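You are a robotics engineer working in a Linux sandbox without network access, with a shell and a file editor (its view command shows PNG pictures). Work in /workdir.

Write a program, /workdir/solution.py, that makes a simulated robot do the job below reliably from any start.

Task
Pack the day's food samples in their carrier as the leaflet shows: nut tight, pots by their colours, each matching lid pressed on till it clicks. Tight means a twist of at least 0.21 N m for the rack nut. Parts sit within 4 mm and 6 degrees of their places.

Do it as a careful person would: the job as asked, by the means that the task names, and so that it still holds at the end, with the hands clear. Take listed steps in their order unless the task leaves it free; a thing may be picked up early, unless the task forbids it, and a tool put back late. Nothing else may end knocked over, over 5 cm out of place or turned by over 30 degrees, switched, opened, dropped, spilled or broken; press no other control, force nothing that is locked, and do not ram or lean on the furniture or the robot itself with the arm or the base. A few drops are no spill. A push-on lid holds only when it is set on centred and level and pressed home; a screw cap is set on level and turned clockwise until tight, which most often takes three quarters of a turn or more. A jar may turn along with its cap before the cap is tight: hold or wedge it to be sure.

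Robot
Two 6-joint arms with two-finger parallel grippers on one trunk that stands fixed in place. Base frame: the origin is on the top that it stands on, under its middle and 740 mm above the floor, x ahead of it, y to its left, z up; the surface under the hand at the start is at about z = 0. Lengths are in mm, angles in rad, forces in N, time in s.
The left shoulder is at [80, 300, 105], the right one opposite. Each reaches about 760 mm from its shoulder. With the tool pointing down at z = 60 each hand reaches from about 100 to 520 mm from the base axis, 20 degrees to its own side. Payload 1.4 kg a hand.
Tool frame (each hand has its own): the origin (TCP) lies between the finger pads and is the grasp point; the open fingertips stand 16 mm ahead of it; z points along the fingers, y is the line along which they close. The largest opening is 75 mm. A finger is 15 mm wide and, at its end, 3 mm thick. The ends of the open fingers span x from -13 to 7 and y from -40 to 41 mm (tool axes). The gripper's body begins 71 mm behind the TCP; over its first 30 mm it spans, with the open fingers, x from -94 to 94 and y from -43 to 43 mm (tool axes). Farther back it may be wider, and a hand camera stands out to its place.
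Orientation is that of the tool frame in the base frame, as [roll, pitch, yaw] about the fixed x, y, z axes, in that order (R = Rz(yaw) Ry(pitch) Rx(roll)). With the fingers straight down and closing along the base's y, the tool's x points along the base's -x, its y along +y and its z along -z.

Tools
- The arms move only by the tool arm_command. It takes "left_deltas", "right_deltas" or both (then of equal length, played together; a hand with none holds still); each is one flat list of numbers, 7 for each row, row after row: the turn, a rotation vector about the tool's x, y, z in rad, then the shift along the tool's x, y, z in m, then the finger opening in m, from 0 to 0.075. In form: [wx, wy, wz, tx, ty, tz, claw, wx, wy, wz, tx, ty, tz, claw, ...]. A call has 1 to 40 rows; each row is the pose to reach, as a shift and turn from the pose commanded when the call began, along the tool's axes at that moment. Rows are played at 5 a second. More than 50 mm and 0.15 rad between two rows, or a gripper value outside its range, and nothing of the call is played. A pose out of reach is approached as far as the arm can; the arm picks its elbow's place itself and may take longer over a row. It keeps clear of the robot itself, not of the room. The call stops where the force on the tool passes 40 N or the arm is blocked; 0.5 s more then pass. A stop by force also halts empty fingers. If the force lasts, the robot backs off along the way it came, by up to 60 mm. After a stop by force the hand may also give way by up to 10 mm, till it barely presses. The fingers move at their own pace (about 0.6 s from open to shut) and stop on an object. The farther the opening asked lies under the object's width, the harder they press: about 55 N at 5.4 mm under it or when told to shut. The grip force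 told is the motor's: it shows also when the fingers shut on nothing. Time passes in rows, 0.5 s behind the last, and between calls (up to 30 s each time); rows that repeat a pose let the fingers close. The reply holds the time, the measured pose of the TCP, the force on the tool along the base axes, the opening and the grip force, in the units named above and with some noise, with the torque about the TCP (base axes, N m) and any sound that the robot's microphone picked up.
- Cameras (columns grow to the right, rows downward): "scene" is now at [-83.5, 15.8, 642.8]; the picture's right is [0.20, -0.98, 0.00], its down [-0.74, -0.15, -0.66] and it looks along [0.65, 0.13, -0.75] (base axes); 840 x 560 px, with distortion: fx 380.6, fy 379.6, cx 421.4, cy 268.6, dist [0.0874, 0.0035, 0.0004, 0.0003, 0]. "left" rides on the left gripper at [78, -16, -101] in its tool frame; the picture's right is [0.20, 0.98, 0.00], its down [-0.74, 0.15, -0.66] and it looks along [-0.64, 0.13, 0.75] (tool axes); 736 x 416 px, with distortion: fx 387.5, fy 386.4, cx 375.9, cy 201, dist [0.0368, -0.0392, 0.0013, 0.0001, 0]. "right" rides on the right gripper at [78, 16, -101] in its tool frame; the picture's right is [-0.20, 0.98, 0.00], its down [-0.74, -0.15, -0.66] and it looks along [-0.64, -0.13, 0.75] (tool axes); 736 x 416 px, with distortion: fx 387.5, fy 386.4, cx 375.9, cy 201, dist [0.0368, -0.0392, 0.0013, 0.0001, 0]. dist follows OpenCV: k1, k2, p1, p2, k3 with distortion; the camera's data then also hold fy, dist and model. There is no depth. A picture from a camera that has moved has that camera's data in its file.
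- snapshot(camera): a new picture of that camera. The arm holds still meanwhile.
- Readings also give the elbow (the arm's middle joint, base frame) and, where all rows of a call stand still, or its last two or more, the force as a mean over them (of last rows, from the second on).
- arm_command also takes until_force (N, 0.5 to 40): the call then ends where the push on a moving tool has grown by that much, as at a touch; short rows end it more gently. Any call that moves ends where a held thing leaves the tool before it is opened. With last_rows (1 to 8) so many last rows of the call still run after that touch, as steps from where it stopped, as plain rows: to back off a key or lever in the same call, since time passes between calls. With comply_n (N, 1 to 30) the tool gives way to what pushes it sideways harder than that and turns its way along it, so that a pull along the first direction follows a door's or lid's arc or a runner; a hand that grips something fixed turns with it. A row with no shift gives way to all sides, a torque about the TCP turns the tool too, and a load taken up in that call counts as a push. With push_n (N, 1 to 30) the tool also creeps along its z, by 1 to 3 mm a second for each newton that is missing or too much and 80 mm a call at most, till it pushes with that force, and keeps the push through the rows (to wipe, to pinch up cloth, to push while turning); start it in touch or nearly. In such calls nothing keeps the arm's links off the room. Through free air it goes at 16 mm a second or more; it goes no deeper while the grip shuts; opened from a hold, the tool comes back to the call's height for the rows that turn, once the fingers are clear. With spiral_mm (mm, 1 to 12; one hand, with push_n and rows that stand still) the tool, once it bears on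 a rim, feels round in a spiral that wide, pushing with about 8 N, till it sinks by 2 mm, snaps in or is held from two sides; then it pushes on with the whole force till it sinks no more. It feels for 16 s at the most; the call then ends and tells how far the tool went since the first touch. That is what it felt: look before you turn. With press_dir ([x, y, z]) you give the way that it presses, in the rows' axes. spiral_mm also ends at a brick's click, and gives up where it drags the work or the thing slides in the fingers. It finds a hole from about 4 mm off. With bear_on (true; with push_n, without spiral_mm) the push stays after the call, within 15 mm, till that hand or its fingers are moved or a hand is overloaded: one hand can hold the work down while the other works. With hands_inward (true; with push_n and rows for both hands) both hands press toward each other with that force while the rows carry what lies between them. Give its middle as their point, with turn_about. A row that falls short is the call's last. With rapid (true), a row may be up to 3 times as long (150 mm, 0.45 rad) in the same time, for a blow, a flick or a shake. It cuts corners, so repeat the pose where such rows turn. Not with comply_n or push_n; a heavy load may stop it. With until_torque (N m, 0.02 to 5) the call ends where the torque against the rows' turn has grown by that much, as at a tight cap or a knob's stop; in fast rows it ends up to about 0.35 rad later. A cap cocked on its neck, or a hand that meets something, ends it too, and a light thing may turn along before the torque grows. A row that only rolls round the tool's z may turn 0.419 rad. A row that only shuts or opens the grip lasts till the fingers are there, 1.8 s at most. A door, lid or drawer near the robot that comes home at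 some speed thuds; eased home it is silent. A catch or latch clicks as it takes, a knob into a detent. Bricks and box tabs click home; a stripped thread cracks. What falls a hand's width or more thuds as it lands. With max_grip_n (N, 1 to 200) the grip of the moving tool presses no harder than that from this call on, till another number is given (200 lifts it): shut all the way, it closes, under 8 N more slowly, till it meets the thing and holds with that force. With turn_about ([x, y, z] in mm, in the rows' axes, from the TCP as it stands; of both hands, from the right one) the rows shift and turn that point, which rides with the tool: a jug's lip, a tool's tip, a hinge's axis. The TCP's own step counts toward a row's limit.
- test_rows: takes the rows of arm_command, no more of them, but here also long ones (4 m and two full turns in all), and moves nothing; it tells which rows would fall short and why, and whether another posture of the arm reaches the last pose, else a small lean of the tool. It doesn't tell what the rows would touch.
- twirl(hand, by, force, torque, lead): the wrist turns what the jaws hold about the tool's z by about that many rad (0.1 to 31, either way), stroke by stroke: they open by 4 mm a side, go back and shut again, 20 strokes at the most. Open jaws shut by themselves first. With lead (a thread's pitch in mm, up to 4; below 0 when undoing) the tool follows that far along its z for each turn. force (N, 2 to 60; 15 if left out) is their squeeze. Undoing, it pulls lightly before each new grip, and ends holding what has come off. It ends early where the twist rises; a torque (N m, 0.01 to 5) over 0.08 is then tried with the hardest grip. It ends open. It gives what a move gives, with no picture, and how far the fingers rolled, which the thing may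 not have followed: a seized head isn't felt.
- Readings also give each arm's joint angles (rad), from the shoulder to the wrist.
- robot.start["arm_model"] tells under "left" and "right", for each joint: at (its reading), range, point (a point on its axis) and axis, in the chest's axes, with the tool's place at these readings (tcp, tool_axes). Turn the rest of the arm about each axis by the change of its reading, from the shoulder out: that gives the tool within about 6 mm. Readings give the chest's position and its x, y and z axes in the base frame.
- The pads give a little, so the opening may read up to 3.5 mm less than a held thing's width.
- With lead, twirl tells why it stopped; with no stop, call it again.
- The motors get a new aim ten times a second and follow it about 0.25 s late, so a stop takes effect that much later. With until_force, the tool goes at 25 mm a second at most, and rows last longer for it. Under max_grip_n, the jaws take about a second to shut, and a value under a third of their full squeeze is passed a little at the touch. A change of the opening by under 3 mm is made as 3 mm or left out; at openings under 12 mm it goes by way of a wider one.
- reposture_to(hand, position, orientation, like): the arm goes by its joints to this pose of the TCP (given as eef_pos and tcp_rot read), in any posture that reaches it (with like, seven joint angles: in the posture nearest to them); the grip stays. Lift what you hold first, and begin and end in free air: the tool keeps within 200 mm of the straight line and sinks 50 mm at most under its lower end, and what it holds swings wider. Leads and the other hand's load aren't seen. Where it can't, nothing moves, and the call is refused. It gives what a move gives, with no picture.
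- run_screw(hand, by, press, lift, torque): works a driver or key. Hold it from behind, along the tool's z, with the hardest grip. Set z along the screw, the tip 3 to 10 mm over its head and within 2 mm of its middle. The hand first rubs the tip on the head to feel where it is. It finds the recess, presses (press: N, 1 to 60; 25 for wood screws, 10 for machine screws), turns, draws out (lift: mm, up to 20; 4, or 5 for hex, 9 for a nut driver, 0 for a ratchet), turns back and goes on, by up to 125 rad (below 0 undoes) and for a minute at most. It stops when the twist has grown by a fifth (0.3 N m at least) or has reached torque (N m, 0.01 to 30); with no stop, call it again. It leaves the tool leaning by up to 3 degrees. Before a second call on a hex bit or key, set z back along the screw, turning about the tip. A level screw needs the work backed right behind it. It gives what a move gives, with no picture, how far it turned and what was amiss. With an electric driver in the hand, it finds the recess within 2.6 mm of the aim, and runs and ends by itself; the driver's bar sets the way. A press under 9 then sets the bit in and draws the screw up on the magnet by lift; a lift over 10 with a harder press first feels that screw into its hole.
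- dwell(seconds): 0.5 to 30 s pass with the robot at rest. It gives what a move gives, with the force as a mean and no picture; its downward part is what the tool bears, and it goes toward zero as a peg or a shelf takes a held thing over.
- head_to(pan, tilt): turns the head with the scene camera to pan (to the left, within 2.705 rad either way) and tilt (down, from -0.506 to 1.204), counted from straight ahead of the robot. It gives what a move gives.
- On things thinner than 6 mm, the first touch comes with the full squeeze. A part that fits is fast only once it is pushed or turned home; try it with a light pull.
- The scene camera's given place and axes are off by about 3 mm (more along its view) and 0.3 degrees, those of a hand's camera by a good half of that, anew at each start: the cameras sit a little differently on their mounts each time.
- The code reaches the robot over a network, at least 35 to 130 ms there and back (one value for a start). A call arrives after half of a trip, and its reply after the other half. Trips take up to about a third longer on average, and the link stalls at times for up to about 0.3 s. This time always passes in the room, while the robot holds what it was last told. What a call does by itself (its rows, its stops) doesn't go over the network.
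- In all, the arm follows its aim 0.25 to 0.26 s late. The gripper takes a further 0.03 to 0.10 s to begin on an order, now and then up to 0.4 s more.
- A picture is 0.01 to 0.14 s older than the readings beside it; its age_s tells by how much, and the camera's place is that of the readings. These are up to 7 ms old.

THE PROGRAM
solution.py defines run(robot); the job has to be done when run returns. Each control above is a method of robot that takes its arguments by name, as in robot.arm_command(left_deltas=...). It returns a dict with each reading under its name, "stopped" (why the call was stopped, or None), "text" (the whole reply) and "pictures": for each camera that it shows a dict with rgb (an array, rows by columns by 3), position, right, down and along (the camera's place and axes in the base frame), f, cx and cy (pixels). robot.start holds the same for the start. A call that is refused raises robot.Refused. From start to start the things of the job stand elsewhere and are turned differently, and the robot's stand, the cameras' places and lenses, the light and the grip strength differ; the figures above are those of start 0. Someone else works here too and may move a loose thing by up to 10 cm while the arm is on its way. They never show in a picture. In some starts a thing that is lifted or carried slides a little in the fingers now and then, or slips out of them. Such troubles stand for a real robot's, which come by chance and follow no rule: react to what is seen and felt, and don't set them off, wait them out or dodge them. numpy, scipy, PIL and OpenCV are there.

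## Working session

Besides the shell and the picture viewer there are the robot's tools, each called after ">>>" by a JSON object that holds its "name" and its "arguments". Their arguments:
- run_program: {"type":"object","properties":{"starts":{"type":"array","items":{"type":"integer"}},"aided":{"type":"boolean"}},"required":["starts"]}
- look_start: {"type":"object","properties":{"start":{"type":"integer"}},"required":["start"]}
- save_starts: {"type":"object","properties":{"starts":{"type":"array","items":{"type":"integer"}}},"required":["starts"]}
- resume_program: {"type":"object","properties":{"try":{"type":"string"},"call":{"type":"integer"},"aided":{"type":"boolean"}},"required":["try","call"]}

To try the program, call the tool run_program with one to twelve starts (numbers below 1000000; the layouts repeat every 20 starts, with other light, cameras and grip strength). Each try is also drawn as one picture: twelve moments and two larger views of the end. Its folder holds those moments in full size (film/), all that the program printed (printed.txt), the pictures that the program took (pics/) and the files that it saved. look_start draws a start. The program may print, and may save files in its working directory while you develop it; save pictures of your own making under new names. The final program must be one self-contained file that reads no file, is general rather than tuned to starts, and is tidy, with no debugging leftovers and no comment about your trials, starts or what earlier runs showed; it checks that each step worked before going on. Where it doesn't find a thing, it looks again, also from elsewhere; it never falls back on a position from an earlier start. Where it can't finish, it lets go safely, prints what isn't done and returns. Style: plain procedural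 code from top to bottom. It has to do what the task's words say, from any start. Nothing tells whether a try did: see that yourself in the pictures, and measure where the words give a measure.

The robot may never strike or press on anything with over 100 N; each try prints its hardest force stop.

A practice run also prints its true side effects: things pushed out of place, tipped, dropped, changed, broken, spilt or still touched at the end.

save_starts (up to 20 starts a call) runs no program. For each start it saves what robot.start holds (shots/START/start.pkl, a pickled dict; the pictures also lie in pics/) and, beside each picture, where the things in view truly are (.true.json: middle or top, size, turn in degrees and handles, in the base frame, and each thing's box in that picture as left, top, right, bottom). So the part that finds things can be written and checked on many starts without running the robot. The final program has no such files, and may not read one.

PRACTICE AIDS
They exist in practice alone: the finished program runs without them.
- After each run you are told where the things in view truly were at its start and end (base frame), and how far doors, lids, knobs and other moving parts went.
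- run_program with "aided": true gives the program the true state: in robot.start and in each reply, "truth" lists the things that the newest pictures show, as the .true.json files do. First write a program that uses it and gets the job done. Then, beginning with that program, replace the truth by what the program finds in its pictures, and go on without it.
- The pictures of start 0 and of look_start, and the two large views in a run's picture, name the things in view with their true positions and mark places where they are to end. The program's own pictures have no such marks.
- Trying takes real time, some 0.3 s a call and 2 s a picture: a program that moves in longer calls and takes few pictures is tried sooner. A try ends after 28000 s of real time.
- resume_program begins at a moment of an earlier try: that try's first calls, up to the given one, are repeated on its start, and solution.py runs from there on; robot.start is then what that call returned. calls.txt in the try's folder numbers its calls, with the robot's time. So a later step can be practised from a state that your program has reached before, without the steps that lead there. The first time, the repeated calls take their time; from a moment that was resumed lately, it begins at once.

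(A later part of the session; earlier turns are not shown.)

```bash
cd /workdir && cat src/a_head.py src/b_shapes.py src/c_filter.py
```

```text
"""Pack the day's food samples in their carrier.

The leaflet's order is followed: two cold packs, the rack, its nut, four pots, four lids.

The arms' readings are some millimetres and degrees off, so a Kalman filter holds the pose of every
thing and camera together with the errors of both arms.  Each picture corrects it, by matching the
known outlines of the things to the edges in the picture.  Every grasp and every setting down is
aimed from a fresh picture and checked in another.

Lengths are in mm, angles in rad.  Poses are 4x4 matrices; a thing's frame is at the middle of its foot.
"""
import itertools
from types import SimpleNamespace as Record

import cv2
import numpy as np
from scipy.linalg import block_diag
from scipy.spatial import ConvexHull
from scipy.spatial.transform import Rotation

DEG = np.pi / 180
UP = np.array([0.0, 0.0, 1.0])
inv = np.linalg.inv
norm = np.linalg.norm

# All that is known of the robot and the room; set_up() fills it.
world = Record()


# ------------------------------------------------------------------------------------------ poses

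def pose(shift=(0, 0, 0), turn=(0, 0, 0)):
    """The pose, or poses, with this shift and rotation vector."""
    shift, turn = np.broadcast_arrays(np.asarray(shift, float), np.asarray(turn, float))
    T = np.zeros(shift.shape[:-1] + (4, 4))
    T[..., :3, :3] = Rotation.from_rotvec(np.array(turn)).as_matrix()
    T[..., :3, 3] = shift
    T[..., 3, 3] = 1
    return T


def pose_of(position, rotation):
    return pose(position, Rotation.from_matrix(rotation).as_rotvec())


def nudge(twist):
    return pose(twist[..., :3], twist[..., 3:])


def twist_of(T):
    return np.concatenate([T[..., :3, 3], Rotation.from_matrix(T[..., :3, :3]).as_rotvec()], -1)


def apply(T, points):
    """Points moved by one pose or by each of several."""
    return np.asarray(points, float) @ np.swapaxes(T[..., :3, :3], -1, -2) + T[..., None, :3, 3]


def adjoint(T):
    """Carries a twist given in the frame T over to the frame that T is given in."""
    R = T[:3, :3]
    return np.block([[R, np.cross(T[:3, 3], R.T).T], [np.zeros((3, 3)), R]])


def unit(v):
    v = np.asarray(v, float)
    return v / np.maximum(norm(v, axis=-1, keepdims=True), 1e-9)


def yaw_of(T):
    return np.arctan2(T[1, 0], T[0, 0])


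def tilt_of(T):
    return np.arccos(np.clip(T[2, 2], -1, 1))


def wrap(angle, period=2 * np.pi):
    return (angle + period / 2) % period - period / 2


# ----------------------------------------------------------------------------------------- shapes

# The corner of the carrier (signs of x and y) that bears each colour's label.
CORNERS = {'red': (-1, 1), 'blue': (1, 1), 'green': (-1, -1), 'yellow': (1, -1)}
HOLE_X, HOLE_Y = 46.1, 40.1
PIN_X, PIN_TOP, STUD_TOP = 89.2, 63.7, 105.0
FLOOR_TOP, WALL_TOP = 10.0, 50.0
HEIGHT = {'carrier': 105.0, 'pack': 22.0, 'rack': 41.0, 'nut': 14.0, 'pot': 66.0, 'lid': 12.0}
RADIUS = {'carrier': 138.0, 'pack': 80.0, 'rack': 121.0, 'nut': 14.0, 'pot': 22.8, 'lid': 25.05}
REST_HEIGHT = {'carrier': 0.0, 'pack': 4.0, 'rack': 12.0, 'nut': 4.0, 'pot': 4.0, 'lid': 4.0}
# The turn after which a thing looks the same again; round things have none.
SYMMETRY = {'carrier': 2 * np.pi, 'pack': np.pi, 'rack': np.pi}

# How the colour steps across an outline, from outside to inside; 'any' takes every step.
STEPS = {'any': (0, 0, 0), 'light': (1, 1, 1), 'dark': (-1, -1, -1), 'ice': (-.8, .1, .7),
         'red': (1, -.5, -.5), 'green': (-.5, 1, -.5), 'blue': (-.7, -.1, .8), 'yellow': (.5, .5, -1)}
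STEP_NAMES = list(STEPS)
STEP_WEIGHTS = unit(list(STEPS.values()))
HUES = {'red': 4 * DEG, 'yellow': 49 * DEG, 'green': 128 * DEG, 'blue': -138 * DEG, 'ice': -159 * DEG,
        'food': 52 * DEG}


def outline_points(points, along, outward, step):
    """Rows of an outline: the point, the way along the outline, the way out of it, the colour step."""
    points, along, outward = np.broadcast_arrays(points, unit(along), np.asarray(outward, float))
    return np.c_[points, along, outward, np.full(len(points), STEP_NAMES.index(step))]


def line(a, b, outward, step, count):
    way = np.subtract(b, a)
    return outline_points(a + way * (np.arange(count)[:, None] + .5) / count, way, outward, step)


def rectangle(xs, ys, z, step, count_x, count_y):
    (x0, x1), (y0, y1) = sorted(xs), sorted(ys)
    return np.vstack([line((x0, y0, z), (x1, y0, z), (0, -1, 0), step, count_x),
                      line((x0, y1, z), (x1, y1, z), (0, 1, 0), step, count_x),
                      line((x0, y0, z), (x0, y1, z), (-1, 0, 0), step, count_y),
                      line((x1, y0, z), (x1, y1, z), (1, 0, 0), step, count_y)])


def circle(centre, radius, step, count, near=None, far=None, outward=None):
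    """A level circle: all of it, or only the half near to a point, or the half far from it."""
    angle = np.arange(count) * 2 * np.pi / count
    spoke = np.c_[np.cos(angle), np.sin(angle), np.zeros(count)]
    rows = outline_points(centre + radius * spoke, np.cross(UP, spoke), spoke if outward is None else outward, step)
    for eye, side in ((near, 1), (far, -1)):
        if eye is not None:
            rows = rows[side * np.sum(unit(eye[:2] - rows[:, :2]) * spoke[:, :2], 1) > .15]
    return rows


def flanks(x, radius, z0, z1, step, count, eye):
    """The two straight sides of an upright cylinder, as seen from eye."""
    middle = np.arctan2(eye[1], eye[0] - x)
    half = np.arccos(min(1, radius / max(np.hypot(eye[1], eye[0] - x), 1)))
    spokes = [np.array([np.cos(a), np.sin(a), 0]) for a in (middle - half, middle + half)]
    return np.vstack([line((x, 0, z0) + radius * s, (x, 0, z1) + radius * s, s, step, count) for s in spokes])


def carrier_outline(eye):
    parts = [rectangle((a * 80.3, a * 98.2), (b * 52.3, b * 94.2), 50.3, colour, 4, 9)
             for colour, (a, b) in CORNERS.items()]
    for a in (-1, 1):
        parts += [line((a * 100, -50, 50.3), (a * 100, 50, 50.3), (a, 0, 0), 'any', 8),
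                  line((a * 77.5, -50, 50.3), (a * 77.5, 50, 50.3), (-a, 0, 0), 'any', 8),
                  line((-75, a * 95, 25), (75, a * 95, 25), (0, a, 0), 'any', 10),
                  line((-75, a * 86, 25), (75, a * 86, 25), (0, -a, 0), 'any', 10),
                  line((a * 58.3, -11, 21), (a * 58.3, 11, 21), (-a, 0, 0), 'any', 3),
                  flanks(a * PIN_X, 4, 52, 62, 'any', 3, eye),
                  circle((a * PIN_X, 0, 50.3), 4, 'any', 8, near=eye),
                  circle((a * PIN_X, 0, PIN_TOP), 3, 'any', 8, far=eye)]
    return parts + [flanks(0, 4, 20, 102, 'any', 12, eye), circle((0, 0, STUD_TOP), 3, 'any', 10, far=eye),
                    circle((0, 0, FLOOR_TOP), 4, 'any', 10, near=eye)]


def pack_outline(eye):
    parts = [rectangle((x - 4, x + 4), (-18, 18), 22, 'light', 1, 7) for x in (-60.2, 0, 60.2)]
    rounding = 5.3
    for side, half, length, count in (((0, 1, 0), 25, 70, 18), ((0, -1, 0), 25, 70, 18),
                                      ((1, 0, 0), 76, 19, 6), ((-1, 0, 0), 76, 19, 6)):
        along = np.cross(UP, side)
        axis = np.multiply(side, half - rounding) + UP * (22 - rounding if eye @ side < half else rounding)
        outward = unit(np.cross(along, eye - axis))
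        outward *= np.sign(outward @ side)
        middle = axis + rounding * outward
        parts.append(line(middle - length * along, middle + length * along, outward, 'ice', count))
    return parts


def finger_outline(width):
    parts = []
    for side in (-1, 1):
        for a, b, outward, count in (((6, 3.36, 12), (6, 6.89, -8), (0, 1, 0), 10),
                                     ((6, 10.29, -18), (6, 20.34, -42), (0, 1, 0), 10),
                                     ((-17.75, .05, 2), (-52.33, 2.4, -36), (-1, -1, 0), 16),
                                     ((5, .9, 16.87), (5, 1.7, 16.87), (0, 0, 1), 2)):
            ends = (np.array([a, b]) + (0, width / 2, 0)) * (1, side, 1)
            parts.append(line(*ends, np.multiply(outward, (1, side, 1)), 'dark', count))
    return parts


def outline(thing, eye):
    """The edges that a thing shows to an eye at this place of the thing's own frame."""
    colour, close = thing.colour, norm(eye) < 400
    if thing.kind == 'carrier':
        parts = carrier_outline(eye)
    elif thing.kind == 'fingers':
        parts = finger_outline(thing.parent.width)
    elif thing.kind == 'pack':
        parts = pack_outline(eye)
    elif thing.kind == 'rack':
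        parts = [circle((a * HOLE_X, b * HOLE_Y, 4.4), 23.5, 'any', 24) for a, b in CORNERS.values()]
        parts += [circle((a * PIN_X, 0, 4.4), 4.7, 'any', 8) for a in (-1, 1)]
        parts += [rectangle((-100, 100), (-67.5, 67.5), 4.4, 'any', 20, 14), circle((0, 0, 41), 10.9, 'any', 16),
                  circle((0, 0, 41), 4.6, 'dark', 10), circle((0, 0, 4.4), 10.9, 'dark', 16, near=eye),
                  flanks(0, 10.9, 6, 38, 'dark', 5, eye)]
    elif thing.kind == 'pot':
        parts = [circle((0, 0, 62.2), 21, 'yellow', 36, far=eye), flanks(0, 22.8, 39, 53, colour, 3, eye),
                 circle((0, 0, 38.3), 22.8, colour, 36, near=eye, outward=-UP),
                 circle((0, 0, 56), 22.8, colour if close else 'any', 36, near=eye, outward=UP)]
        if close:
            parts += [circle((0, 0, 66), 22.5, 'any', 28, far=eye),
                      circle((0, 0, 0), 20.2, 'any', 28, near=eye, outward=-UP)]
        else:
            parts += [circle((0, 0, 64), 21, 'yellow', 36, near=eye)]
    elif thing.kind == 'lid':
        parts = [circle((0, 0, 12), 25.05, colour, 48, far=eye), circle((0, 0, 12), 25.05, 'any', 36, near=eye),
                 circle((0, 0, 0), 25.05, colour if close else 'any', 48, near=eye, outward=-UP),
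                 flanks(0, 25.05, 2, 10, colour, 2, eye)]
    else:
        parts = [circle((0, 0, 14), 14, 'any', 36), circle((0, 0, 14), 4.1, 'dark', 12),
                 circle((0, 0, 0), 14, 'dark', 36, near=eye, outward=-UP)]
    rows = np.vstack(parts)
    rows[:, 3:6] *= np.sign(np.sum(np.cross(rows[:, 3:6], rows[:, 6:9]) * (eye - rows[:, :3]), 1))[:, None]
    return rows


def patches(thing, eye):
    """Points of a thing whose hue is known, and those hues."""
    if thing.kind == 'carrier':
        spots = [((a * x, b * y, 50.3), colour) for colour, (a, b) in CORNERS.items()
                 for x, y in ((89, 58), (85, 73), (93, 73), (89, 88))]
    elif thing.kind == 'pack':
        spots = [((x, y, 22), 'ice') for x in (-69, -45, -15, 15, 45, 69) for y in (-14, 14)]
    elif thing.kind == 'lid':
        spots = [((*spot[:2], 12), thing.colour) for spot in circle((0, 0, 0), 18, 'any', 12)]
    elif thing.kind == 'pot':
        spots = [(spot[:3], thing.colour) for spot in circle((0, 0, 46), 22.8, 'any', 20, near=eye)]
        spots += [(spot[:3], 'food') for spot in circle((0, 0, 62.2), 12, 'any', 6)]
    else:
        spots = []
    return np.array([spot for spot, _ in spots]).reshape(-1, 3), np.array([HUES[hue] for _, hue in spots])


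def solid(points):
    """The planes that bound the convex hull of these points."""
    return np.unique(ConvexHull(np.array(list(points), float)).equations.round(6), axis=0)


def block(xs, ys, zs):
    return solid(itertools.product(xs, ys, zs))


def drum(radius, z0, z1, x=0):
    return solid(np.vstack([circle((x, 0, z), radius * 1.02, 'any', 12)[:, :3] for z in (z0, z1)]))


SOLIDS = {
    'carrier': [block((a * 77.5, a * 100), (-95, 95), (0, WALL_TOP)) for a in (-1, 1)]
               + [block((-78, 78), (a * 86, a * 95), (0, 25)) for a in (-1, 1)]
               + [drum(4, WALL_TOP, PIN_TOP, a * PIN_X) for a in (-1, 1)]
               + [drum(4, 0, STUD_TOP), block((-100, 100), (-95, 95), (0, FLOOR_TOP))],
    'pack': [solid(point for x, y, z in ((76, 25, (4, 18)), (72, 21, (0, 22)))
                   for point in itertools.product((-x, x), (-y, y), z))],
    'rack': [block((-100, 100), (-67.5, 67.5), (0, 4.4)), drum(10.9, 0, 41)],
    'nut': [drum(14, 0, 14)],
    'pot': [drum(21, 0, 62.2)],
    'lid': [drum(25.05, 0, 12)],
}

# Cuts through a finger, from its tip up: tool z, the span in x, the span in y outward from the pad.
FINGER_CUTS = ((16.5, (-5.4, 5.4), (0, 2.6)), (-12, (-31, 6), (0, 7.8)), (-52, (-67, 6.5), (0, 24.5)),
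               (-64, (-78, 7), (0, 24.5)))
FINGER_CORNERS = [np.array([(x, y, z) for z, xs, ys in pair for x in xs for y in ys], float)
                  for pair in zip(FINGER_CUTS, FINGER_CUTS[1:])]
FINGER_SOLIDS = [solid(corners) for corners in FINGER_CORNERS]
# The gripper's rail, its motor and the camera on its stalk: spans in the tool's x, y and z.
HAND_BLOCKS = (((-94, 8), (-62, 62), (-100, -64)), ((-80, -8), (-36, 36), (-200, -100)),
               ((8, 60), (-24, 24), (-135, -95)), ((60, 96), (-36, 36), (-135, -84)))
HAND_SOLIDS = [block(*spans) for spans in HAND_BLOCKS]


# ------------------------------------------------------------------------------------- kinematics

JOINT_AXES = np.array([(0, 0, 1), (0, 1, 0), (0, 1, 0), (0, 1, 0), (1, 0, 0), (0, 0, 1)], float)
# How far each joint trails its command through friction, on its way down and up.
LAGS_DOWN = np.array([6.5, 18, 20, 12, 13, 13]) * 1e-3
LAGS_UP = np.array([6.5, 18, 13, 12, 13, 13]) * 1e-3
LINK_MASSES = np.array([0, .7, 1.2, .9, .4, .8, .3])


def chain(arm, q):
    """The poses of the six joints and of the tool, in the frame of the arm's foot."""
    steps = pose(arm.links, np.vstack([JOINT_AXES * np.asarray(q)[:, None], (0, 0, 0)]))
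    return np.array(list(itertools.accumulate(steps, np.matmul)))


def joints_for(arm, T):
    """The joint angles that put the tool at T (in the frame of the arm's foot); NaN if out of reach."""
    upper, fore, wrist = arm.links[2:5, 2]
    R = T[..., :3, :3]
    x, y, z = np.moveaxis(T[..., :3, 3] - R @ arm.links[6], -1, 0)
    swing = np.arctan2(y, x)
    cos, sin = np.cos(swing)[..., None], np.sin(swing)[..., None]
    ahead, across = cos * R[..., 0, :] + sin * R[..., 1, :], cos * R[..., 1, :] - sin * R[..., 0, :]
    pitch = np.arctan2(ahead[..., 2], R[..., 2, 2]) % (2 * np.pi)
    out = np.hypot(x, y) - arm.links[1, 0] - wrist * np.sin(pitch)
    high = z - arm.links[1, 2] - wrist * np.cos(pitch)
    bend = (out ** 2 + high ** 2 - upper ** 2 - fore ** 2) / (2 * upper * fore)
    elbow = np.arccos(np.where(np.abs(bend) < 1, bend, np.nan))
    shoulder = np.arctan2(out, high) - np.arctan2(fore * np.sin(elbow), upper + fore * np.cos(elbow))
    return np.stack([swing, shoulder, elbow, pitch - shoulder - elbow, -np.arcsin(across[..., 2]),
                     np.arctan2(across[..., 0], across[..., 1])], -1)


def joint_twists(links):
    """How each joint moves what it carries, as twists in the frame that the links are given in."""
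    axes = np.einsum('jab,jb->ja', links[:6, :3, :3], JOINT_AXES)
    return np.vstack([np.cross(links[:6, :3, 3], axes).T, axes.T])


def weight_torques(arm, q, masses):
    """The torques (N m) on the joints from masses (kg) at the joints and at the tool."""
    links = chain(arm, q)
    places, axes = links[:, :3, 3], joint_twists(links)[3:].T
    moments = np.cross(places[None] - places[:6, None], -9.8e-3 * UP) * masses[:, None]
    return np.einsum('jmk,jk,jm->j', moments, axes, np.triu(np.ones((6, 7))))


def error_terms(arm, q, play):
    """How the true joint angles differ from those read: by an offset, play in the gears, bending and drift."""
    return np.hstack([np.eye(6), np.diag(play), np.diag(weight_torques(arm, q, LINK_MASSES)), np.eye(6)])


# ----------------------------------------------------------------------------------------- filter

DRIFT = 1.2e-3


def add_unknowns(sigmas):
    first = len(world.cov)
    world.cov = block_diag(world.cov, np.diag(np.square(sigmas)))
    return slice(first, len(world.cov))


def spread(mm, degrees):
    """Standard deviations of a twist; each part is one number, or three for x, y and z."""
    return np.r_[np.broadcast_to(mm, 3), np.broadcast_to(degrees, 3) * DEG]


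def add_frame(kind, parent, T, sigmas, **more):
    """A frame whose pose on its parent is unknown by a twist of the given spread."""
    frame = Record(kind=kind, parent=parent, T=T, columns=add_unknowns(sigmas), **more)
    world.frames.append(frame)
    return frame


def locate(frame):
    """A frame's pose in the room, and the twist by which each unknown moves it."""
    if frame is None:
        return np.eye(4), np.zeros((6, len(world.cov)))
    T, slopes = locate(frame.parent)
    if frame.kind == 'hand':
        terms = error_terms(frame, frame.q, frame.play)
        links = T @ chain(frame, frame.q + terms @ frame.errors)
        slopes[:, frame.columns] += joint_twists(links) @ terms
        return links[6], slopes
    T = T @ frame.T
    slopes[:, frame.columns] += adjoint(T)
    return T, slopes


def where(frame):
    return locate(frame)[0]


def relate(frame, viewer):
    """A frame's pose in another, and the twist in its own axes by which each unknown moves it there."""
    (T, slopes), (V, viewer_slopes) = locate(frame), locate(viewer)
    return inv(V) @ T, adjoint(inv(T)) @ (slopes - viewer_slopes)


def correct(frame, viewer, T, information, pull=np.zeros(6)):
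    """Take in a measured pose T of a frame in another, with the information and the rest of pull about T."""
    taken = np.zeros(len(world.cov))
    for _ in range(3):
        now, H = relate(frame, viewer)
        gain = world.cov @ H.T @ inv(np.eye(6) + information @ H @ world.cov @ H.T)
        total = gain @ (pull + information @ (H @ taken - twist_of(inv(T) @ now)))
        for other in world.frames:
            other.T = other.T @ nudge((total - taken)[other.columns])
        for arm in world.arms:
            arm.errors += (total - taken)[arm.columns]
        taken = total
    cov = world.cov - gain @ information @ H @ world.cov
    world.cov = (cov + cov.T) / 2


def assume(frame, parent, T, sigmas):
    """Take in that a frame is at T on another, within the given spread."""
    correct(frame, parent, T, np.diag(1 / np.square(sigmas)))


def loosen(frame, sigmas):
    """Allow that a frame has moved by about this much."""
    world.cov[frame.columns, frame.columns] += np.diag(np.square(sigmas))


def attach(thing, parent):
    """From now on the thing moves with this parent: a hand, another thing, or None for the room."""
    thing.T, H = relate(thing, parent)
    change = np.eye(len(world.cov))
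    change[thing.columns] = H
    world.cov = change @ world.cov @ change.T
    thing.parent = parent


def note_joints(arm, q):
    """Take in new joint readings: the play follows the way of travel and the drift is renewed."""
    kept = np.exp(-norm(q - arm.q) / .6 - np.abs(q - arm.q) / .3)
    drift = slice(arm.columns.stop - 6, arm.columns.stop)
    arm.errors[-6:] *= kept
    world.cov[drift] *= kept[:, None]
    world.cov[:, drift] *= kept
    world.cov[drift, drift] += np.diag(DRIFT ** 2 * (1 - kept ** 2))
    arm.play = np.clip(arm.play + (q - arm.q) / .004, -1, 1)
    arm.q = q


def read_pose(reply, name):
    return pose(reply[name + '_eef_pos'], Rotation.from_euler('xyz', reply[name + '_tcp_rot']).as_rotvec())


def camera_pose(picture):
    return pose_of(picture['position'], np.transpose([picture['right'], picture['down'], picture['along']]))


def add_arm(start, name):
    """An arm's record: its build from the robot's own model, its unknown errors and its camera."""
    model = {key: np.array(value, float) for key, value in start['arm_model'][name].items()}
    used = np.ptp(model['range'], axis=1) > 0
    points, axes = model['point'][used] + start['chest position'], model['axis'][used]
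    tool = pose_of(model['tcp'] + start['chest position'], model['tool_axes'].T)
    wrist = points[5] + axes[5] * ((points[4] - points[5]) @ axes[5])
    foot = pose(points[0] * (1, 1, 0))
    links = np.array([(0, 0, 0), (norm((points[1] - points[0])[:2]), 0, points[1, 2]),
                      UP * norm(points[2] - points[1]), UP * norm(points[3] - points[2]),
                      UP * norm(wrist - points[3]), (0, 0, 0), -apply(inv(tool), [wrist])[0]])
    arm = Record(kind='hand', name=name, foot=foot, links=links, errors=np.zeros(24), play=np.zeros(6),
                 parent=add_frame('foot', None, foot, spread((5, 5, 3), (.8, .8, 2))), held=None,
                 width=start[name + '_width'], opening=75.0, side=np.sign(foot[1, 3]))
    arm.columns = add_unknowns(np.r_[np.full(6, 3 * DEG), np.full(6, 1.5e-3), np.full(6, 1.5e-3), np.full(6, DRIFT)])
    arm.errors[6:12] = -1.5e-3
    home = joints_for(arm, inv(foot) @ tool)
    signs = np.sign(np.sum(joint_twists(chain(arm, home))[3:].T * axes, 1))
    arm.limits = np.sort(home[:, None] + signs[:, None] * (model['range'][used] - model['at'][used, None]), 1)
    arm.q = joints_for(arm, inv(foot) @ read_pose(start, name))
    arm.command = arm.q.copy()
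    arm.mount = inv(read_pose(start, name)) @ camera_pose(start['pictures'][name])
    arm.camera = add_frame('camera', arm, arm.mount, spread((1.5, 1.5, 2), .2), name=name)
    arm.fingers = add_frame('fingers', arm, np.eye(4), np.zeros(6), name='fingers', colour=None)
    arm.lags = np.array([LAGS_DOWN, LAGS_UP])
    arm.solids = [drum(46, -20, length + 30) for length in links[2:5, 2]]
    return arm


def add_thing(kind, name, colour=None):
    thing = add_frame(kind, None, np.eye(4), np.zeros(6), name=name, colour=colour, found=False)
    world.things.append(thing)
    return thing


def set_up(robot):
    vars(world).clear()
    vars(world).update(robot=robot, cov=np.zeros((0, 0)), frames=[], things=[], random=np.random.default_rng(0))
    world.left, world.right = world.arms = [add_arm(robot.start, name) for name in ('left', 'right')]
    world.head = add_frame('head', None, camera_pose(robot.start['pictures']['scene']), np.zeros(6))
    world.scene = add_frame('camera', world.head, np.eye(4), spread((2.5, 2.5, 4), .3), name='scene')
    world.carrier, world.rack = add_thing('carrier', 'carrier'), add_thing('rack', 'rack')
    world.packs = [add_thing('pack', f'cold pack {number}') for number in (1, 2)]
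    world.pots = {colour: add_thing('pot', f'{colour} pot', colour) for colour in CORNERS}
    world.lids = {colour: add_thing('lid', f'{colour} lid', colour) for colour in CORNERS}
    world.nut = add_thing('nut', 'nut')
```

```bash
cd /workdir && cat src/d_vision.py src/e_move.py
```

```text
# ----------------------------------------------------------------------------------------- seeing

def bodies(skip=()):
    """All that is known to take up room, as pairs of a pose and the solids in its frame."""
    return [(where(thing), SOLIDS[thing.kind]) for thing in world.things
            if thing.found and not any(thing is other for other in skip)]


def arm_bodies(arm):
    links = where(arm.parent) @ chain(arm, arm.q + error_terms(arm, arm.q, arm.play) @ arm.errors)
    fingers = [links[6] @ np.diag([1, side, 1, 1]) @ pose((0, arm.width / 2, 0)) for side in (-1, 1)]
    return ([(T, FINGER_SOLIDS) for T in fingers] + [(links[6], HAND_SOLIDS)]
            + [(T, [planes]) for T, planes in zip(links[1:4], arm.solids)])


def hidden(points, eye, blockers, margin):
    """Which points lie behind one of the bodies, as seen from eye."""
    behind = np.zeros(len(points), bool)
    for T, solids in blockers:
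        local = np.c_[np.vstack([points, eye]), np.ones(len(points) + 1)] @ inv(T).T
        for planes in solids:
            outside = local @ planes.T - margin
            here, there = outside[:-1], outside[-1]
            if there.max() > 0:
                fall = here - there
                crossing = here / np.where(np.abs(fall) < 1e-9, 1e-9, fall)
                enters = np.where(fall >= 0, crossing, 0).max(1)
                behind |= np.maximum(enters, 0) < np.where(fall < 0, crossing, 1).min(1)
    return behind


def develop(camera, picture):
    """A picture made ready for matching; it also brings the camera's reading up to date."""
    if camera is world.scene:
        world.head.T = camera_pose(picture)
    else:
        arm = camera.parent
        note_joints(arm, joints_for(arm, inv(arm.foot) @ camera_pose(picture) @ inv(arm.mount)))
    image = cv2.GaussianBlur(np.float32(picture['rgb']), (0, 0), .7)
    soft = cv2.GaussianBlur(image, (0, 0), 1)
    chroma = soft @ np.exp(2j * np.pi * np.arange(3) / 3) / (soft.mean(2) + 8)
    slopes = np.stack([cv2.Sobel(image, -1, *order, scale=1 / 8) for order in ((1, 0), (0, 1))], -1)
    return Record(camera=camera, lens=picture, image=image, chroma=chroma, slopes=slopes, maps={},
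                  arms=[body for arm in world.arms for body in arm_bodies(arm)])


def project(view, points):
    """Pixels of points given in the camera's frame; those behind the camera land far outside."""
    lens = view.lens
    depth = np.maximum(points[..., 2], 1)
    x, y = points[..., 0] / depth, points[..., 1] / depth
    k1, k2, p1, p2, k3 = lens.get('dist', np.zeros(5))
    r = np.minimum(x * x + y * y, 2.5)
    gain = 1 + r * (k1 + r * (k2 + r * k3))
    return np.stack([lens['cx'] + lens['f'] * (x * gain + 2 * p1 * x * y + p2 * (r + 2 * x * x)),
                     lens['cy'] + lens.get('fy', lens['f']) * (y * gain + p1 * (r + 2 * y * y) + 2 * p2 * x * y)], -1)


def project_edges(view, T, edges):
    """Pixels and outward normals of an outline, for one pose in the camera's frame or for many."""
    pixels = project(view, apply(T, edges[:, :3]))
    along = unit(project(view, apply(T, edges[:, :3] + .3 * edges[:, 3:6])) - pixels)
    return pixels, np.stack([along[..., 1], -along[..., 0]], -1)


def pixel_slopes(view, T, points):
    """How the pixels of points move with a twist of their frame."""
    small = np.diag(spread(.1, .05))
    moved = project(view, apply(T @ nudge(small), points)) - project(view, apply(T, points))
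    return np.moveaxis(moved, 0, -1) / np.diag(small)


def look_up(picture, pixels):
    column = np.clip(pixels[..., 0] + .5, 0, picture.shape[1] - 1).astype(int)
    return picture[np.clip(pixels[..., 1] + .5, 0, picture.shape[0] - 1).astype(int), column]


def in_sight(view, thing, T, points):
    """Which points of a thing at T in the camera's frame show in the picture."""
    eye = where(view.camera)
    local = apply(T, points)
    pixels = project(view, local)
    seen = (local[:, 2] > 20) & np.all((pixels > 4) & (pixels < np.subtract(view.image.shape[1::-1], 5)), 1)
    if thing.kind in SOLIDS:
        for blockers, margin in ((view.arms, 1.5), (bodies([thing]), 1), ([(eye @ T, SOLIDS[thing.kind])], -1.2)):
            seen[seen] = ~hidden(apply(eye, local[seen]), eye[:3, 3], blockers, margin)
    return seen


def visible_outline(view, thing, T):
    """The edges of a thing that should show, and their share of all that face the camera."""
    edges = outline(thing, inv(T)[:3, 3])
    seen = in_sight(view, thing, T, edges[:, :3])
    return edges[seen], seen.mean()


def edge_map(view, step, blur):
    """Strength and direction of one kind of colour step in each pixel, as complex numbers, spread out."""
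    if (step, blur) not in view.maps:
        if (step, 0) not in view.maps:
            slope = view.slopes[..., 0] + 1j * view.slopes[..., 1]
            if STEP_NAMES[step] == 'any':
                sharp = (slope ** 2).sum(2) / ((np.abs(slope) ** 2).sum(2) + 50)
            else:
                slope = -slope @ STEP_WEIGHTS[step]
                sharp = slope / np.sqrt(np.abs(slope) ** 2 + 25)
            sharp[[0, -1]] = sharp[:, [0, -1]] = 0
            view.maps[step, 0] = np.float32(np.dstack([sharp.real, sharp.imag]))
        view.maps[step, blur] = cv2.GaussianBlur(view.maps[step, 0], (0, 0), blur).view(np.complex64)[..., 0]
    return view.maps[step, blur]


def edge_scores(view, poses, edges, blur):
    """How well an outline lies on the picture's edges at each of many poses, to within about blur pixels."""
    pixels, normals = project_edges(view, poses, edges)
    facing = normals[..., 0] - 1j * normals[..., 1]
    blur = 2 ** (round(2 * np.log2(np.clip(blur, .7, 16))) / 2)
    total = np.zeros(len(poses))
    for step in np.unique(edges[:, 9]).astype(int):
        some = edges[:, 9] == step
        power = 2 if STEP_NAMES[step] == 'any' else 1
        total += (look_up(edge_map(view, step, blur), pixels[:, some]) * facing[:, some] ** power).real.sum(1)
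    return total / len(edges)


def hue_matches(view, T, points, hues):
    chroma = look_up(view.chroma, project(view, apply(T, points)))
    return (np.abs(chroma) > .13) & (np.abs(wrap(np.angle(chroma) - hues)) < np.where(hues == HUES['food'], .65, .4))


def nearest_edges(view, pixels, normals, steps, reach):
    """For each pixel, how far along its normal the best edge within reach lies, and whether there is one."""
    offsets = np.arange(-reach - 1, reach + 1.1, .5)
    along = normals[:, None, ::-1] * (1, -1)
    line_pixels = pixels[:, None] + offsets[:, None] * normals[:, None]
    profile = np.mean([cv2.remap(view.image, np.float32(line_pixels + side * along), None, cv2.INTER_LINEAR,
                                 borderMode=cv2.BORDER_REPLICATE) for side in (-1, 0, 1)], 0)
    change = profile[:, :-2] - profile[:, 2:]
    weights = STEP_WEIGHTS[steps.astype(int)]
    strength = np.where(weights.any(1)[:, None], np.einsum('nsk,nk->ns', change, weights), norm(change, axis=2))
    before, here, after, offsets = strength[:, :-2], strength[:, 1:-1], strength[:, 2:], offsets[2:-2]
    merit = np.sqrt(np.maximum(here, 0)) * np.exp(-(offsets / reach) ** 2)
    merit *= (here >= before) & (here > after) & (here > 4)
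    best = np.arange(len(pixels)), merit.argmax(1)
    shift = .25 * (before - after)[best] / np.minimum((before - 2 * here + after)[best], -1e-6)
    return offsets[best[1]] + np.clip(shift, -.5, .5), merit[best] > 0


def rough_scores(view, poses, edges, spots, blur):
    """How well a thing's outline and hues agree with the picture at each of many poses."""
    scores = blur * edge_scores(view, poses, edges[::len(edges) // 90 + 1], blur)
    return scores + .5 * hue_matches(view, poses, *spots).mean(1) if len(spots[1]) else scores


def pixel_scatter(view, T, points, cov):
    slopes = pixel_slopes(view, T, points)
    return np.sqrt(np.einsum('nak,kl,nal->', slopes, cov, slopes) / len(points) / 2)


def visible_patches(view, thing, T):
    points, hues = patches(thing, inv(T)[:3, 3])
    seen = in_sight(view, thing, T, points)
    return points[seen], hues[seen]


def rough_twist(view, thing, T, edges, cov):
    """The twist within cov that lays an outline best on the picture, by ever narrower random draws."""
    scatter = pixel_scatter(view, T, edges[:, :3], cov)
    values, vectors = np.linalg.eigh(cov)
    root = vectors * np.sqrt(np.maximum(values, 0))
    best, size, spots = np.zeros((1, 6)), 1.2, visible_patches(view, thing, T)
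    while size * scatter > 1.5:
        count = int(np.clip(8 * (size * scatter) ** 2, 300, 6000))
        draws = np.vstack([best, best[np.arange(count) % len(best)] + size * world.random.normal(size=(count, 6))])
        scores = rough_scores(view, T @ nudge(draws @ root.T), edges, spots, np.clip(size * scatter / 5, 1, 8))
        best = draws[np.argsort(-scores * np.exp(-np.sum(draws ** 2, 1) / 120))[:10]]
        size *= .4
    return root @ best[0]


def match(view, thing, T, cov):
    """Fit a thing's outline to a picture, near the pose T in the camera's frame; None if too little shows."""
    edges, share = visible_outline(view, thing, T)
    if len(edges) < 14:
        return None
    twist = rough_twist(view, thing, T, edges, cov)
    for turn, reach in enumerate((4, 3, 3, 2, 2, 2)):
        at = T @ nudge(twist)
        if turn % 3 == 0:
            edges, share = visible_outline(view, thing, at)
        if len(edges) < 14:
            return None
        pixels, normals = project_edges(view, at, edges)
        misses, exists = nearest_edges(view, pixels, normals, edges[:, 9], reach)
        slopes = np.einsum('na,nak->nk', normals, pixel_slopes(view, at, edges[:, :3]))
        weights = exists / (1 + (misses / (.3 * reach)) ** 2) ** (1 if reach > 2 else 2)
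        weights *= 4 * min(1, 16 / max(weights.sum(), 1))
        information, pull = (slopes.T * weights) @ slopes, (slopes.T * weights) @ misses
        twist = np.linalg.solve(np.eye(6) + cov @ information, cov @ (pull + information @ twist))
    points, hues = visible_patches(view, thing, at)
    right = hue_matches(view, at, points, hues)
    coloured = min([right[hues == hue].mean() for hue in set(hues) if np.sum(hues == hue) > 2] + [.5])
    merit = np.mean(exists & (np.abs(misses) < .9)) * (.5 + coloured)
    return Record(T=at, twist=twist, information=information, pull=pull, share=share, merit=merit)


def likely_poses(view, thing, middle, radius):
    """The few upright poses in the room, within radius of a point, where a picture most suggests a thing."""
    eye = where(view.camera)
    pitch = 7 if thing.kind in SYMMETRY else 3
    places = np.mgrid[90:600:pitch, -500:500:pitch, 0:1].reshape(3, -1).T + UP * REST_HEIGHT[thing.kind]
    places = places[norm(places[:, :2] - middle[:2], axis=1) < radius]
    pixels = project(view, apply(inv(eye), places))
    places = places[np.all((pixels > 0) & (pixels < view.image.shape[1::-1]), 1)]
    if not len(places):
        return []
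    sight = eye[:3, 3] - places
    if thing.kind in SYMMETRY:
        yaws, local_eye = np.arange(0, SYMMETRY[thing.kind], 6 * DEG)[:, None], np.array([1, 1, 5e3])
    else:
        yaws = [np.arctan2(sight[:, 1], sight[:, 0])]
        local_eye = np.array([np.median(norm(sight[:, :2], axis=1)), 0, sight[0, 2]])
    edges, spots = outline(thing, local_eye), patches(thing, local_eye)
    blur = max(1, .45 * pitch * view.lens['f'] / np.median(norm(sight, axis=1)))
    poses, scores = [], []
    for yaw in yaws:
        some = pose(places, yaw[:, None] * UP)
        if len(spots[1]):
            some = some[hue_matches(view, inv(eye) @ some, *spots).mean(1) > .3]
        poses.append(some)
        scores.append(rough_scores(view, inv(eye) @ some, edges, spots, blur))
    poses = np.concatenate(poses)[np.argsort(-np.concatenate(scores))[:4000]]
    for other in world.things:
        if other.found and other is not thing and other.parent is None:
            poses = poses[norm(poses[:, :2, 3] - where(other)[:2, 3], axis=1) > 30]
    best = []
    while len(poses) and len(best) < 6:
        best.append(poses[0])
        poses = poses[norm(poses[:, :2, 3] - poses[0, :2, 3], axis=1) > 14]
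    return best


def search(view, thing, middle=(0, 0), radius=1e3):
    """Look for a thing whose place isn't known, and take it in if it shows clearly."""
    sigmas = spread((3, 3, 1.5), (1, 1, 3))
    thing.found = False
    fits = [match(view, thing, inv(where(view.camera)) @ T, np.diag(sigmas ** 2))
            for T in likely_poses(view, thing, middle, radius)]
    fits = [fit for fit in fits if fit and fit.share > .45 and fit.merit > .55]
    if fits:
        fit = max(fits, key=lambda fit: fit.merit * fit.share ** .3)
        seen_at = where(view.camera) @ fit.T
        thing.parent, thing.found = None, True
        thing.T = pose((*seen_at[:2, 3], REST_HEIGHT[thing.kind]), UP * yaw_of(seen_at))
        world.cov[thing.columns] = world.cov[:, thing.columns] = 0
        loosen(thing, spread((20, 20, .5), (.3, .3, 10)))
        correct(thing, view.camera, fit.T, fit.information, fit.pull)
    return thing.found


def agrees(thing, fit):
    return fit is not None and fit.share > .2 and fit.merit > (.5 if thing.kind == 'pot' else .6)


def follow(view, thing):
    """Correct the filter from how a thing shows near its known place: True, False if it isn't there, None if hidden."""
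    T, H = relate(thing, view.camera)
    cov = H @ world.cov @ H.T
    edges, share = visible_outline(view, thing, T)
    if share < .25 or len(edges) < 14:
        return None
    if thing.kind not in ('carrier', 'fingers') and pixel_scatter(view, T, edges[:, :3], cov) > 20:
        return None
    fit = match(view, thing, T, cov + np.diag(spread(.4, .2) ** 2))
    if (not agrees(thing, fit) or fit.merit < .75) and thing.kind != 'fingers':
        wider = match(view, thing, T, cov + np.diag(spread((5, 5, 3), (3, 3, 4)) ** 2))
        if agrees(thing, wider) and (fit is None or wider.merit > fit.merit + .08):
            fit = wider
    if not agrees(thing, fit):
        return False
    surprise = fit.twist @ np.linalg.solve(np.eye(6) + fit.information @ cov, fit.information @ fit.twist)
    if surprise > 30 and thing.kind != 'fingers':
        world.cov[thing.columns, thing.columns] += np.outer(fit.twist, fit.twist) + np.diag(spread(.3, .1) ** 2)
    correct(thing, view.camera, fit.T, fit.information, fit.pull)
    return True


def look(camera):
    """Take a picture and correct the filter from all known things in it; view.shows tells which were there."""
    view = develop(camera, world.robot.snapshot(camera=camera.name)['pictures'][camera.name])
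    if camera is not world.scene and camera.parent.held is None and camera.parent.width > 70:
        follow(view, camera.parent.fingers)
    view.shows = {}
    for thing in world.things:
        if thing.found:
            view.shows[thing.name] = follow(view, thing)
            view.arms = [body for arm in world.arms for body in arm_bodies(arm)]
    return view


# ----------------------------------------------------------------------------------------- moving

def tool_pose(point, yaw, lean):
    """The tool at a point with its camera behind it as seen along yaw, and its tips leaning that way by lean."""
    yaw, lean = np.asarray(yaw, float)[..., None], np.asarray(lean, float)[..., None]
    return pose(point, yaw * UP) @ pose(turn=(np.pi - lean) * (0, 1, 0))


def raised(T, height):
    return pose(np.multiply.outer(height, UP)) @ T


def readings_for(arm, T):
    """The joint readings at which the tool truly is at T, or at each of several poses."""
    true = joints_for(arm, inv(where(arm.parent)) @ T)
    last = np.nan_to_num(true.reshape(-1, 6)[-1])
    return true - error_terms(arm, last, arm.play) @ arm.errors


def slack(arm, q):
    """The least distance of the joints from their limits; negative where they can't take these angles."""
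    return np.nan_to_num(np.minimum(q - arm.limits[:, 0], arm.limits[:, 1] - q).min(-1), nan=-1)


def note_reply(reply):
    for arm in world.arms:
        note_joints(arm, joints_for(arm, inv(arm.foot) @ read_pose(reply, arm.name)))
        arm.width, arm.force = reply[arm.name + '_width'], np.array(reply[arm.name + '_force'])
    return reply


def in_steps(arm, q, waypoints, mm, rad):
    """Joint angles from q through the waypoints, so close that the tool moves at most mm and rad between two."""
    rows = []
    for goal in waypoints:
        tools = np.array([chain(arm, between)[6] for between in np.linspace(q, goal, 4)])
        steps = twist_of(inv(tools[:-1]) @ tools[1:])
        count = 3 * max(norm(steps[:, :3], axis=1).max() / mm, norm(steps[:, 3:], axis=1).max() / rad)
        rows += list(np.linspace(q, goal, int(count) + 2)[1:])
        q = goal
    return rows


def play(arm, commands, **options):
    """Play joint commands as rows of the tool's pose, till they end or the robot stops."""
    commands = in_steps(arm, arm.command, commands, *((140, .42) if options.get('rapid') else (47, .14)))
    while True:
        some, commands = commands[:40], commands[40:]
        rows = twist_of(inv(chain(arm, arm.command)[6]) @ np.array([chain(arm, q)[6] for q in some]))
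        rows = np.c_[rows[:, 3:], rows[:, :3] / 1e3, np.full(len(rows), arm.opening / 1e3)]
        reply = note_reply(world.robot.arm_command(**{arm.name + '_deltas': rows.ravel().tolist()}, **options))
        broken_off = reply['stopped'] or 'out of reach' in reply['text']
        arm.command = arm.q.copy() if broken_off else some[-1]
        if broken_off or not commands:
            return reply


def leading(arm, q, rows):
    """Commands that lead the joints through rows by as much as friction makes them trail, and the last way of each."""
    commands, way, anchor = [], np.zeros(6), q.copy()
    for row in rows:
        moves = np.abs(row - anchor) > 1.2e-3
        way, anchor = np.where(moves, np.sign(row - anchor), way), np.where(moves, row, anchor)
        commands.append(row + way * np.where(way > 0, arm.lags[1], arm.lags[0]))
    return commands, way


def drive(arm, waypoints, mm=35, rad=.11, settle=3, **options):
    """Go through joint waypoints at a pace of mm and rad a row, and rest at the last."""
    start, goal = arm.q, waypoints[-1]
    commands, way = leading(arm, start, in_steps(arm, start, waypoints, mm, rad))
    rest = goal + (arm.lags[1] - arm.lags[0]) / 2
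    reply = play(arm, commands + [commands[-1]] * settle + [rest], **options)
    return reply
```

```bash
cd /workdir && cat dev/wrap.py dev/x1.py dev/x2.py dev/mk.sh dev/build.sh dev/t1.py
```

```text
# ======================= DEV ONLY =======================
import pickle as _pk, time as _tm, traceback as _tb, os as _os
np.set_printoptions(precision=2, suppress=True, linewidth=220)
_FOOD={'lentil':'red','omelette':'blue','salad':'green','custard':'yellow'}
class _Proxy:
    def __init__(s, robot, n=0): s.r=robot; s.start=robot.start; s.Refused=robot.Refused; s.n=n; s.truth=robot.start.get('truth'); s.clock=0; s.log=[]
    def __getattr__(s, name):
        def call(**k):
            r=getattr(s.r,name)(**k); s.n+=1; s.clock=r.get('clock',s.clock)
            if r.get('truth'): s.truth=r['truth']
            s.log.append((s.n,name,k,{a:b for a,b in r.items() if a not in('pictures',)}))
            extra=[l for l in r['text'].split('\n') if l.strip() and not any(l.startswith(p) for p in('clock','left_','right_','chest','head pan','left joints allow','right joints allow'))]
            if name!='snapshot' and (extra or r.get('stopped')): print('   [%d %s t=%.0f]'%(s.n,name,s.clock),r.get('stopped'),'|',' / '.join(extra)[:400])
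            return r
        return call
def _state():
    return _pk.dumps({k:v for k,v in vars(world).items() if k!='robot'})
def checkpoint(tag=''):
    open('state_%03d.pkl'%world.robot.n,'wb').write(_state()); print('== checkpoint',world.robot.n,tag,'t=%.0f'%world.robot.clock,'cpu %.0f'%_tm.process_time())
_follow,_look,_develop=follow,look,develop
_fits=[]
_match=match
def match(view,thing,T,cov):
    f=_match(view,thing,T,cov); _fits.append(f); return f
def follow(view,thing):
    _fits.clear(); T0=relate(thing,view.camera)[0]; r=_follow(view,thing)
    if r is not None:
        f=max([f for f in _fits if f] or [None],key=lambda f:f.merit if f else 0); d=twist_of(inv(T0)@relate(thing,view.camera)[0])
        view.note=getattr(view,'note',[])+['%s%s %.2f/%.1f %.1f,%.1f'%('' if r else '!!',''.join(w[0] if i<len(thing.name.split())-1 else w for i,w in enumerate(thing.name.split())),f.merit if f else 0,f.share if f else 0,norm(d[:3]),norm(d[3:5 if thing.kind in('pot','lid','nut') else 6])/DEG)]
    return r
def develop(camera,picture):
    _pk.dump((_state(),camera.name,{k:v for k,v in picture.items() if k!='rgb'}),open('look_%03d.pkl'%world.robot.n,'wb'))
    return _develop(camera,picture)
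def look(camera):
    v=_look(camera); print('  look %d %s:'%(world.robot.n,camera.name),' | '.join(getattr(v,'note',[]))); return v
def truth_of(thing):
    best=None
    for t in world.robot.truth or []:
        n=t['name'];nm={'sample carrier':'carrier','pot rack':'rack','rack nut':'nut','cold pack':'cold pack'}.get(n)
        if n.endswith('sample pot'): nm=_FOOD[n.split()[0]]+' pot'
        if n.endswith('pot lid'): nm=n.split()[0]+' lid'
        if nm and thing.name.startswith(nm) and (best is None or norm(t['centre'][:2]-where(thing)[:2,3])<norm(best['centre'][:2]-where(thing)[:2,3])): best=t
    return best and {k:best[k] for k in('centre','yaw','tilt','foot_top_z')}
def resume_from(robot,path):
    vars(world).clear(); vars(world).update(_pk.load(open(path,'rb'))); world.robot=robot; robot.n=int(path[-7:-4])
def finish(robot):
    _pk.dump(robot.log,open('log.pkl','wb')); print('END calls',robot.n,'t',robot.clock,'cpu %.0f'%_tm.process_time())
def go(arm,T,**k):
    q=readings_for(arm,T); assert slack(arm,q)>.02,(q,arm.limits); drive(arm,[q],**k); return q
def run(robot):
    robot=_Proxy(robot)
    try:
        set_up(robot); print(_os.getcwd(),_os.path.exists('/workdir/core.py'),_os.cpu_count())
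        for arm in world.arms:
            r=note_reply(robot.reposture_to(hand=arm.name,position=[330,arm.side*300,190.],orientation=list(Rotation.from_matrix(tool_pose((0,0,0),0,.25)[:3,:3]).as_euler('xyz'))))
            arm.command=joints_for(arm,inv(arm.foot)@tool_pose((330,arm.side*300,190),0,.25))
            q=arm.command.copy();q[0]=arm.side*1.0;drive(arm,[q]);print((arm.q-q)*1e3)
        v=look(world.scene)
        for th in world.things: search(v,th); print(th.name,th.found,where(th)[:3,3],truth_of(th))
        C=where(world.carrier)[:3,3]
        for arm in world.arms:
            d=C-arm.foot[:3,3];az=np.arctan2(d[1],d[0]);r=norm(d[:2])
            tray=np.mean([where(t)[:3,3] for t in (world.packs+[world.rack] if arm is world.left else list(world.pots.values())+list(world.lids.values()))],0)
            for c,back,z,yaw,lean in ((C,110,190,0,.25),(C,60,170,.7,.3),(C,60,170,-.7,.3),(tray,20,170,0,.1),(tray,-20,160,.8,.2),(tray,-20,160,-.8,.2),(C,150,160,0,.5)):
                d=c-arm.foot[:3,3];az=np.arctan2(d[1],d[0])
                for extra in np.arange(0,.6,.05):
                    T=tool_pose(c*(1,1,0)-back*np.array([np.cos(az+yaw),np.sin(az+yaw),0])+UP*z,az+yaw,lean+extra)
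                    if slack(arm,readings_for(arm,T))>.04: break
                q=go(arm,T);print(arm.name,'err',(arm.q-q)*1e3);look(arm.camera)
            print('errors',arm.errors.reshape(4,6)*1e3,twist_of(inv(arm.foot)@where(arm.parent)),twist_of(inv(arm.mount)@arm.camera.T))
            q=joints_for(arm,inv(arm.foot)@tool_pose((330,arm.side*300,190),0,.25));q[0]=arm.side*1.0;drive(arm,[q])
        for th in world.things: print(th.name,th.found,where(th)[:3,3],truth_of(th))
        checkpoint()
    except Exception: _tb.print_exc(file=__import__('sys').stdout)
    finish(robot)
def run(robot):
    robot=_Proxy(robot)
    try:
        resume_from(robot,'/workdir/runs/007_start0/state_035.pkl')
        arm=world.right;C=where(world.carrier)[:3,3]
        d=C-arm.foot[:3,3];az=np.arctan2(d[1],d[0])
        q=readings_for(arm,tool_pose(C+UP*150,az,.3));drive(arm,[q]);D=[]
        band=arm.lags.mean(0);bias=(arm.lags[1]-arm.lags[0])/2
        for hold in (2,5):
          for f in (.8,1,1.1,1.2,1.3,1.45,1.6,1.8,2.1):
            for s in (1,1,-1,-1):
                q0=arm.q.copy();c=q0+bias+s*f*band
                play(arm,[c]*hold+[q0+bias]);D.append((hold,f,s,arm.q-q0));print(hold,f,s,((arm.q-q0)*1e3*s).round(1))
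        _pk.dump(D,open('D.pkl','wb'))
    except Exception: _tb.print_exc(file=__import__('sys').stdout)
    finish(robot)
#!/bin/bash
cd /workdir && dev/build.sh && cat core.py dev/wrap.py $1 > solution.py && python3 -c "import solution"
#!/bin/bash
cd /workdir && cat src/*.py > core.py && python3 -c "import core"
import sys; sys.path.insert(0,'.')
from core import *
import core,pickle,json,time
np.set_printoptions(precision=2,suppress=True,linewidth=200)
FOOD={'lentil':'red','omelette':'blue','salad':'green','custard':'yellow'}
def truth_list(things):
    out=[];k=0
    for t in things:
        n=t['name'];th=None
        if n=='sample carrier': th=world.carrier
        elif n=='cold pack': th=world.packs[k];k+=1
        elif n=='pot rack': th=world.rack
        elif n=='rack nut': th=world.nut
        elif n.endswith('sample pot'): th=world.pots[FOOD[n.split()[0]]]
        elif n.endswith('pot lid'): th=world.lids[n.split()[0]]
        if th: out.append((th,pose((*t['centre'][:2],t['foot_top_z'][0]),(0,0,t['yaw']*DEG))))
    return out
def overlay(view,s=2,arms=False):
    im=cv2.resize(view.lens['rgb'],None,fx=s,fy=s,interpolation=cv2.INTER_CUBIC)
    def dot(q,c,r=18): cv2.circle(im,tuple(int(round(v)) for v in np.clip((q+.5)*s-.5,-9999,9999)*16),r,c,-1,cv2.LINE_AA,4)
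    for th in world.things:
        if not th.found: continue
        T=relate(th,view.camera)[0];E,_=visible_outline(view,th,T)
        if len(E):
            u,n=project_edges(view,T,E);m,ex=nearest_edges(view,u,n,E[:,9],2)
            for q,ok in zip(u,ex&(abs(m)<.9)): dot(q,(0,255,0) if ok else (255,0,255))
    if arms:
        C=where(view.camera);g=np.mgrid[4:im.shape[1]//s:6,4:im.shape[0]//s:6].reshape(2,-1).T.astype(float);L=view.lens
        xy=cv2.undistortPoints(g[:,None],np.array([[L['f'],0,L['cx']],[0,L['fy'],L['cy']],[0,0,1]]),L['dist'])[:,0]
        for q in g[hidden(apply(C,np.c_[xy,np.ones(len(g))]*1500),C[:3,3],view.arms,2.5)]: dot(q,(255,0,0),14)
    return im
if __name__=='__main__':
  for k in map(int,sys.argv[1:]):
    s=pickle.load(open(f'shots/{k}/start.pkl','rb'));set_up(Record(start=s))
    if k==0: print(world.left.links,world.left.limits.T,world.left.q,world.right.limits.T,world.right.q,twist_of(inv(world.left.foot@chain(world.left,world.left.q)[6])@read_pose(s,'left')))
    for th,T in truth_list(json.load(open(f'shots/{k}/pics/000_scene.true.json'))['things']):
        th.T=T;th.found=True;loosen(th,spread((.5,.5,.3),(.2,.2,.5)))
    ims=[]
    for cam in (world.scene,world.left.camera,world.right.camera):
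        v=develop(cam,s['pictures'][cam.name])
        for th in world.things:
            t0=time.time();T,H=relate(th,cam);m=match(v,th,T,H@world.cov@H.T)
            if m is None: continue
            print(k,cam.name,th.name.ljust(12),'share %.2f n %d hits %.2f col %.2f t %.2f'%(m.share,m.count,m.hits,m.coloured,time.time()-t0),twist_of(inv(T)@m.T)/spread(1,1))
            if m.merit>.55 and m.share>.3: correct(th,cam,m.T,m.information,m.pull)
        cv2.imwrite(f'v/o_{cam.name}.png',overlay(v,2,True)[...,::-1])
```

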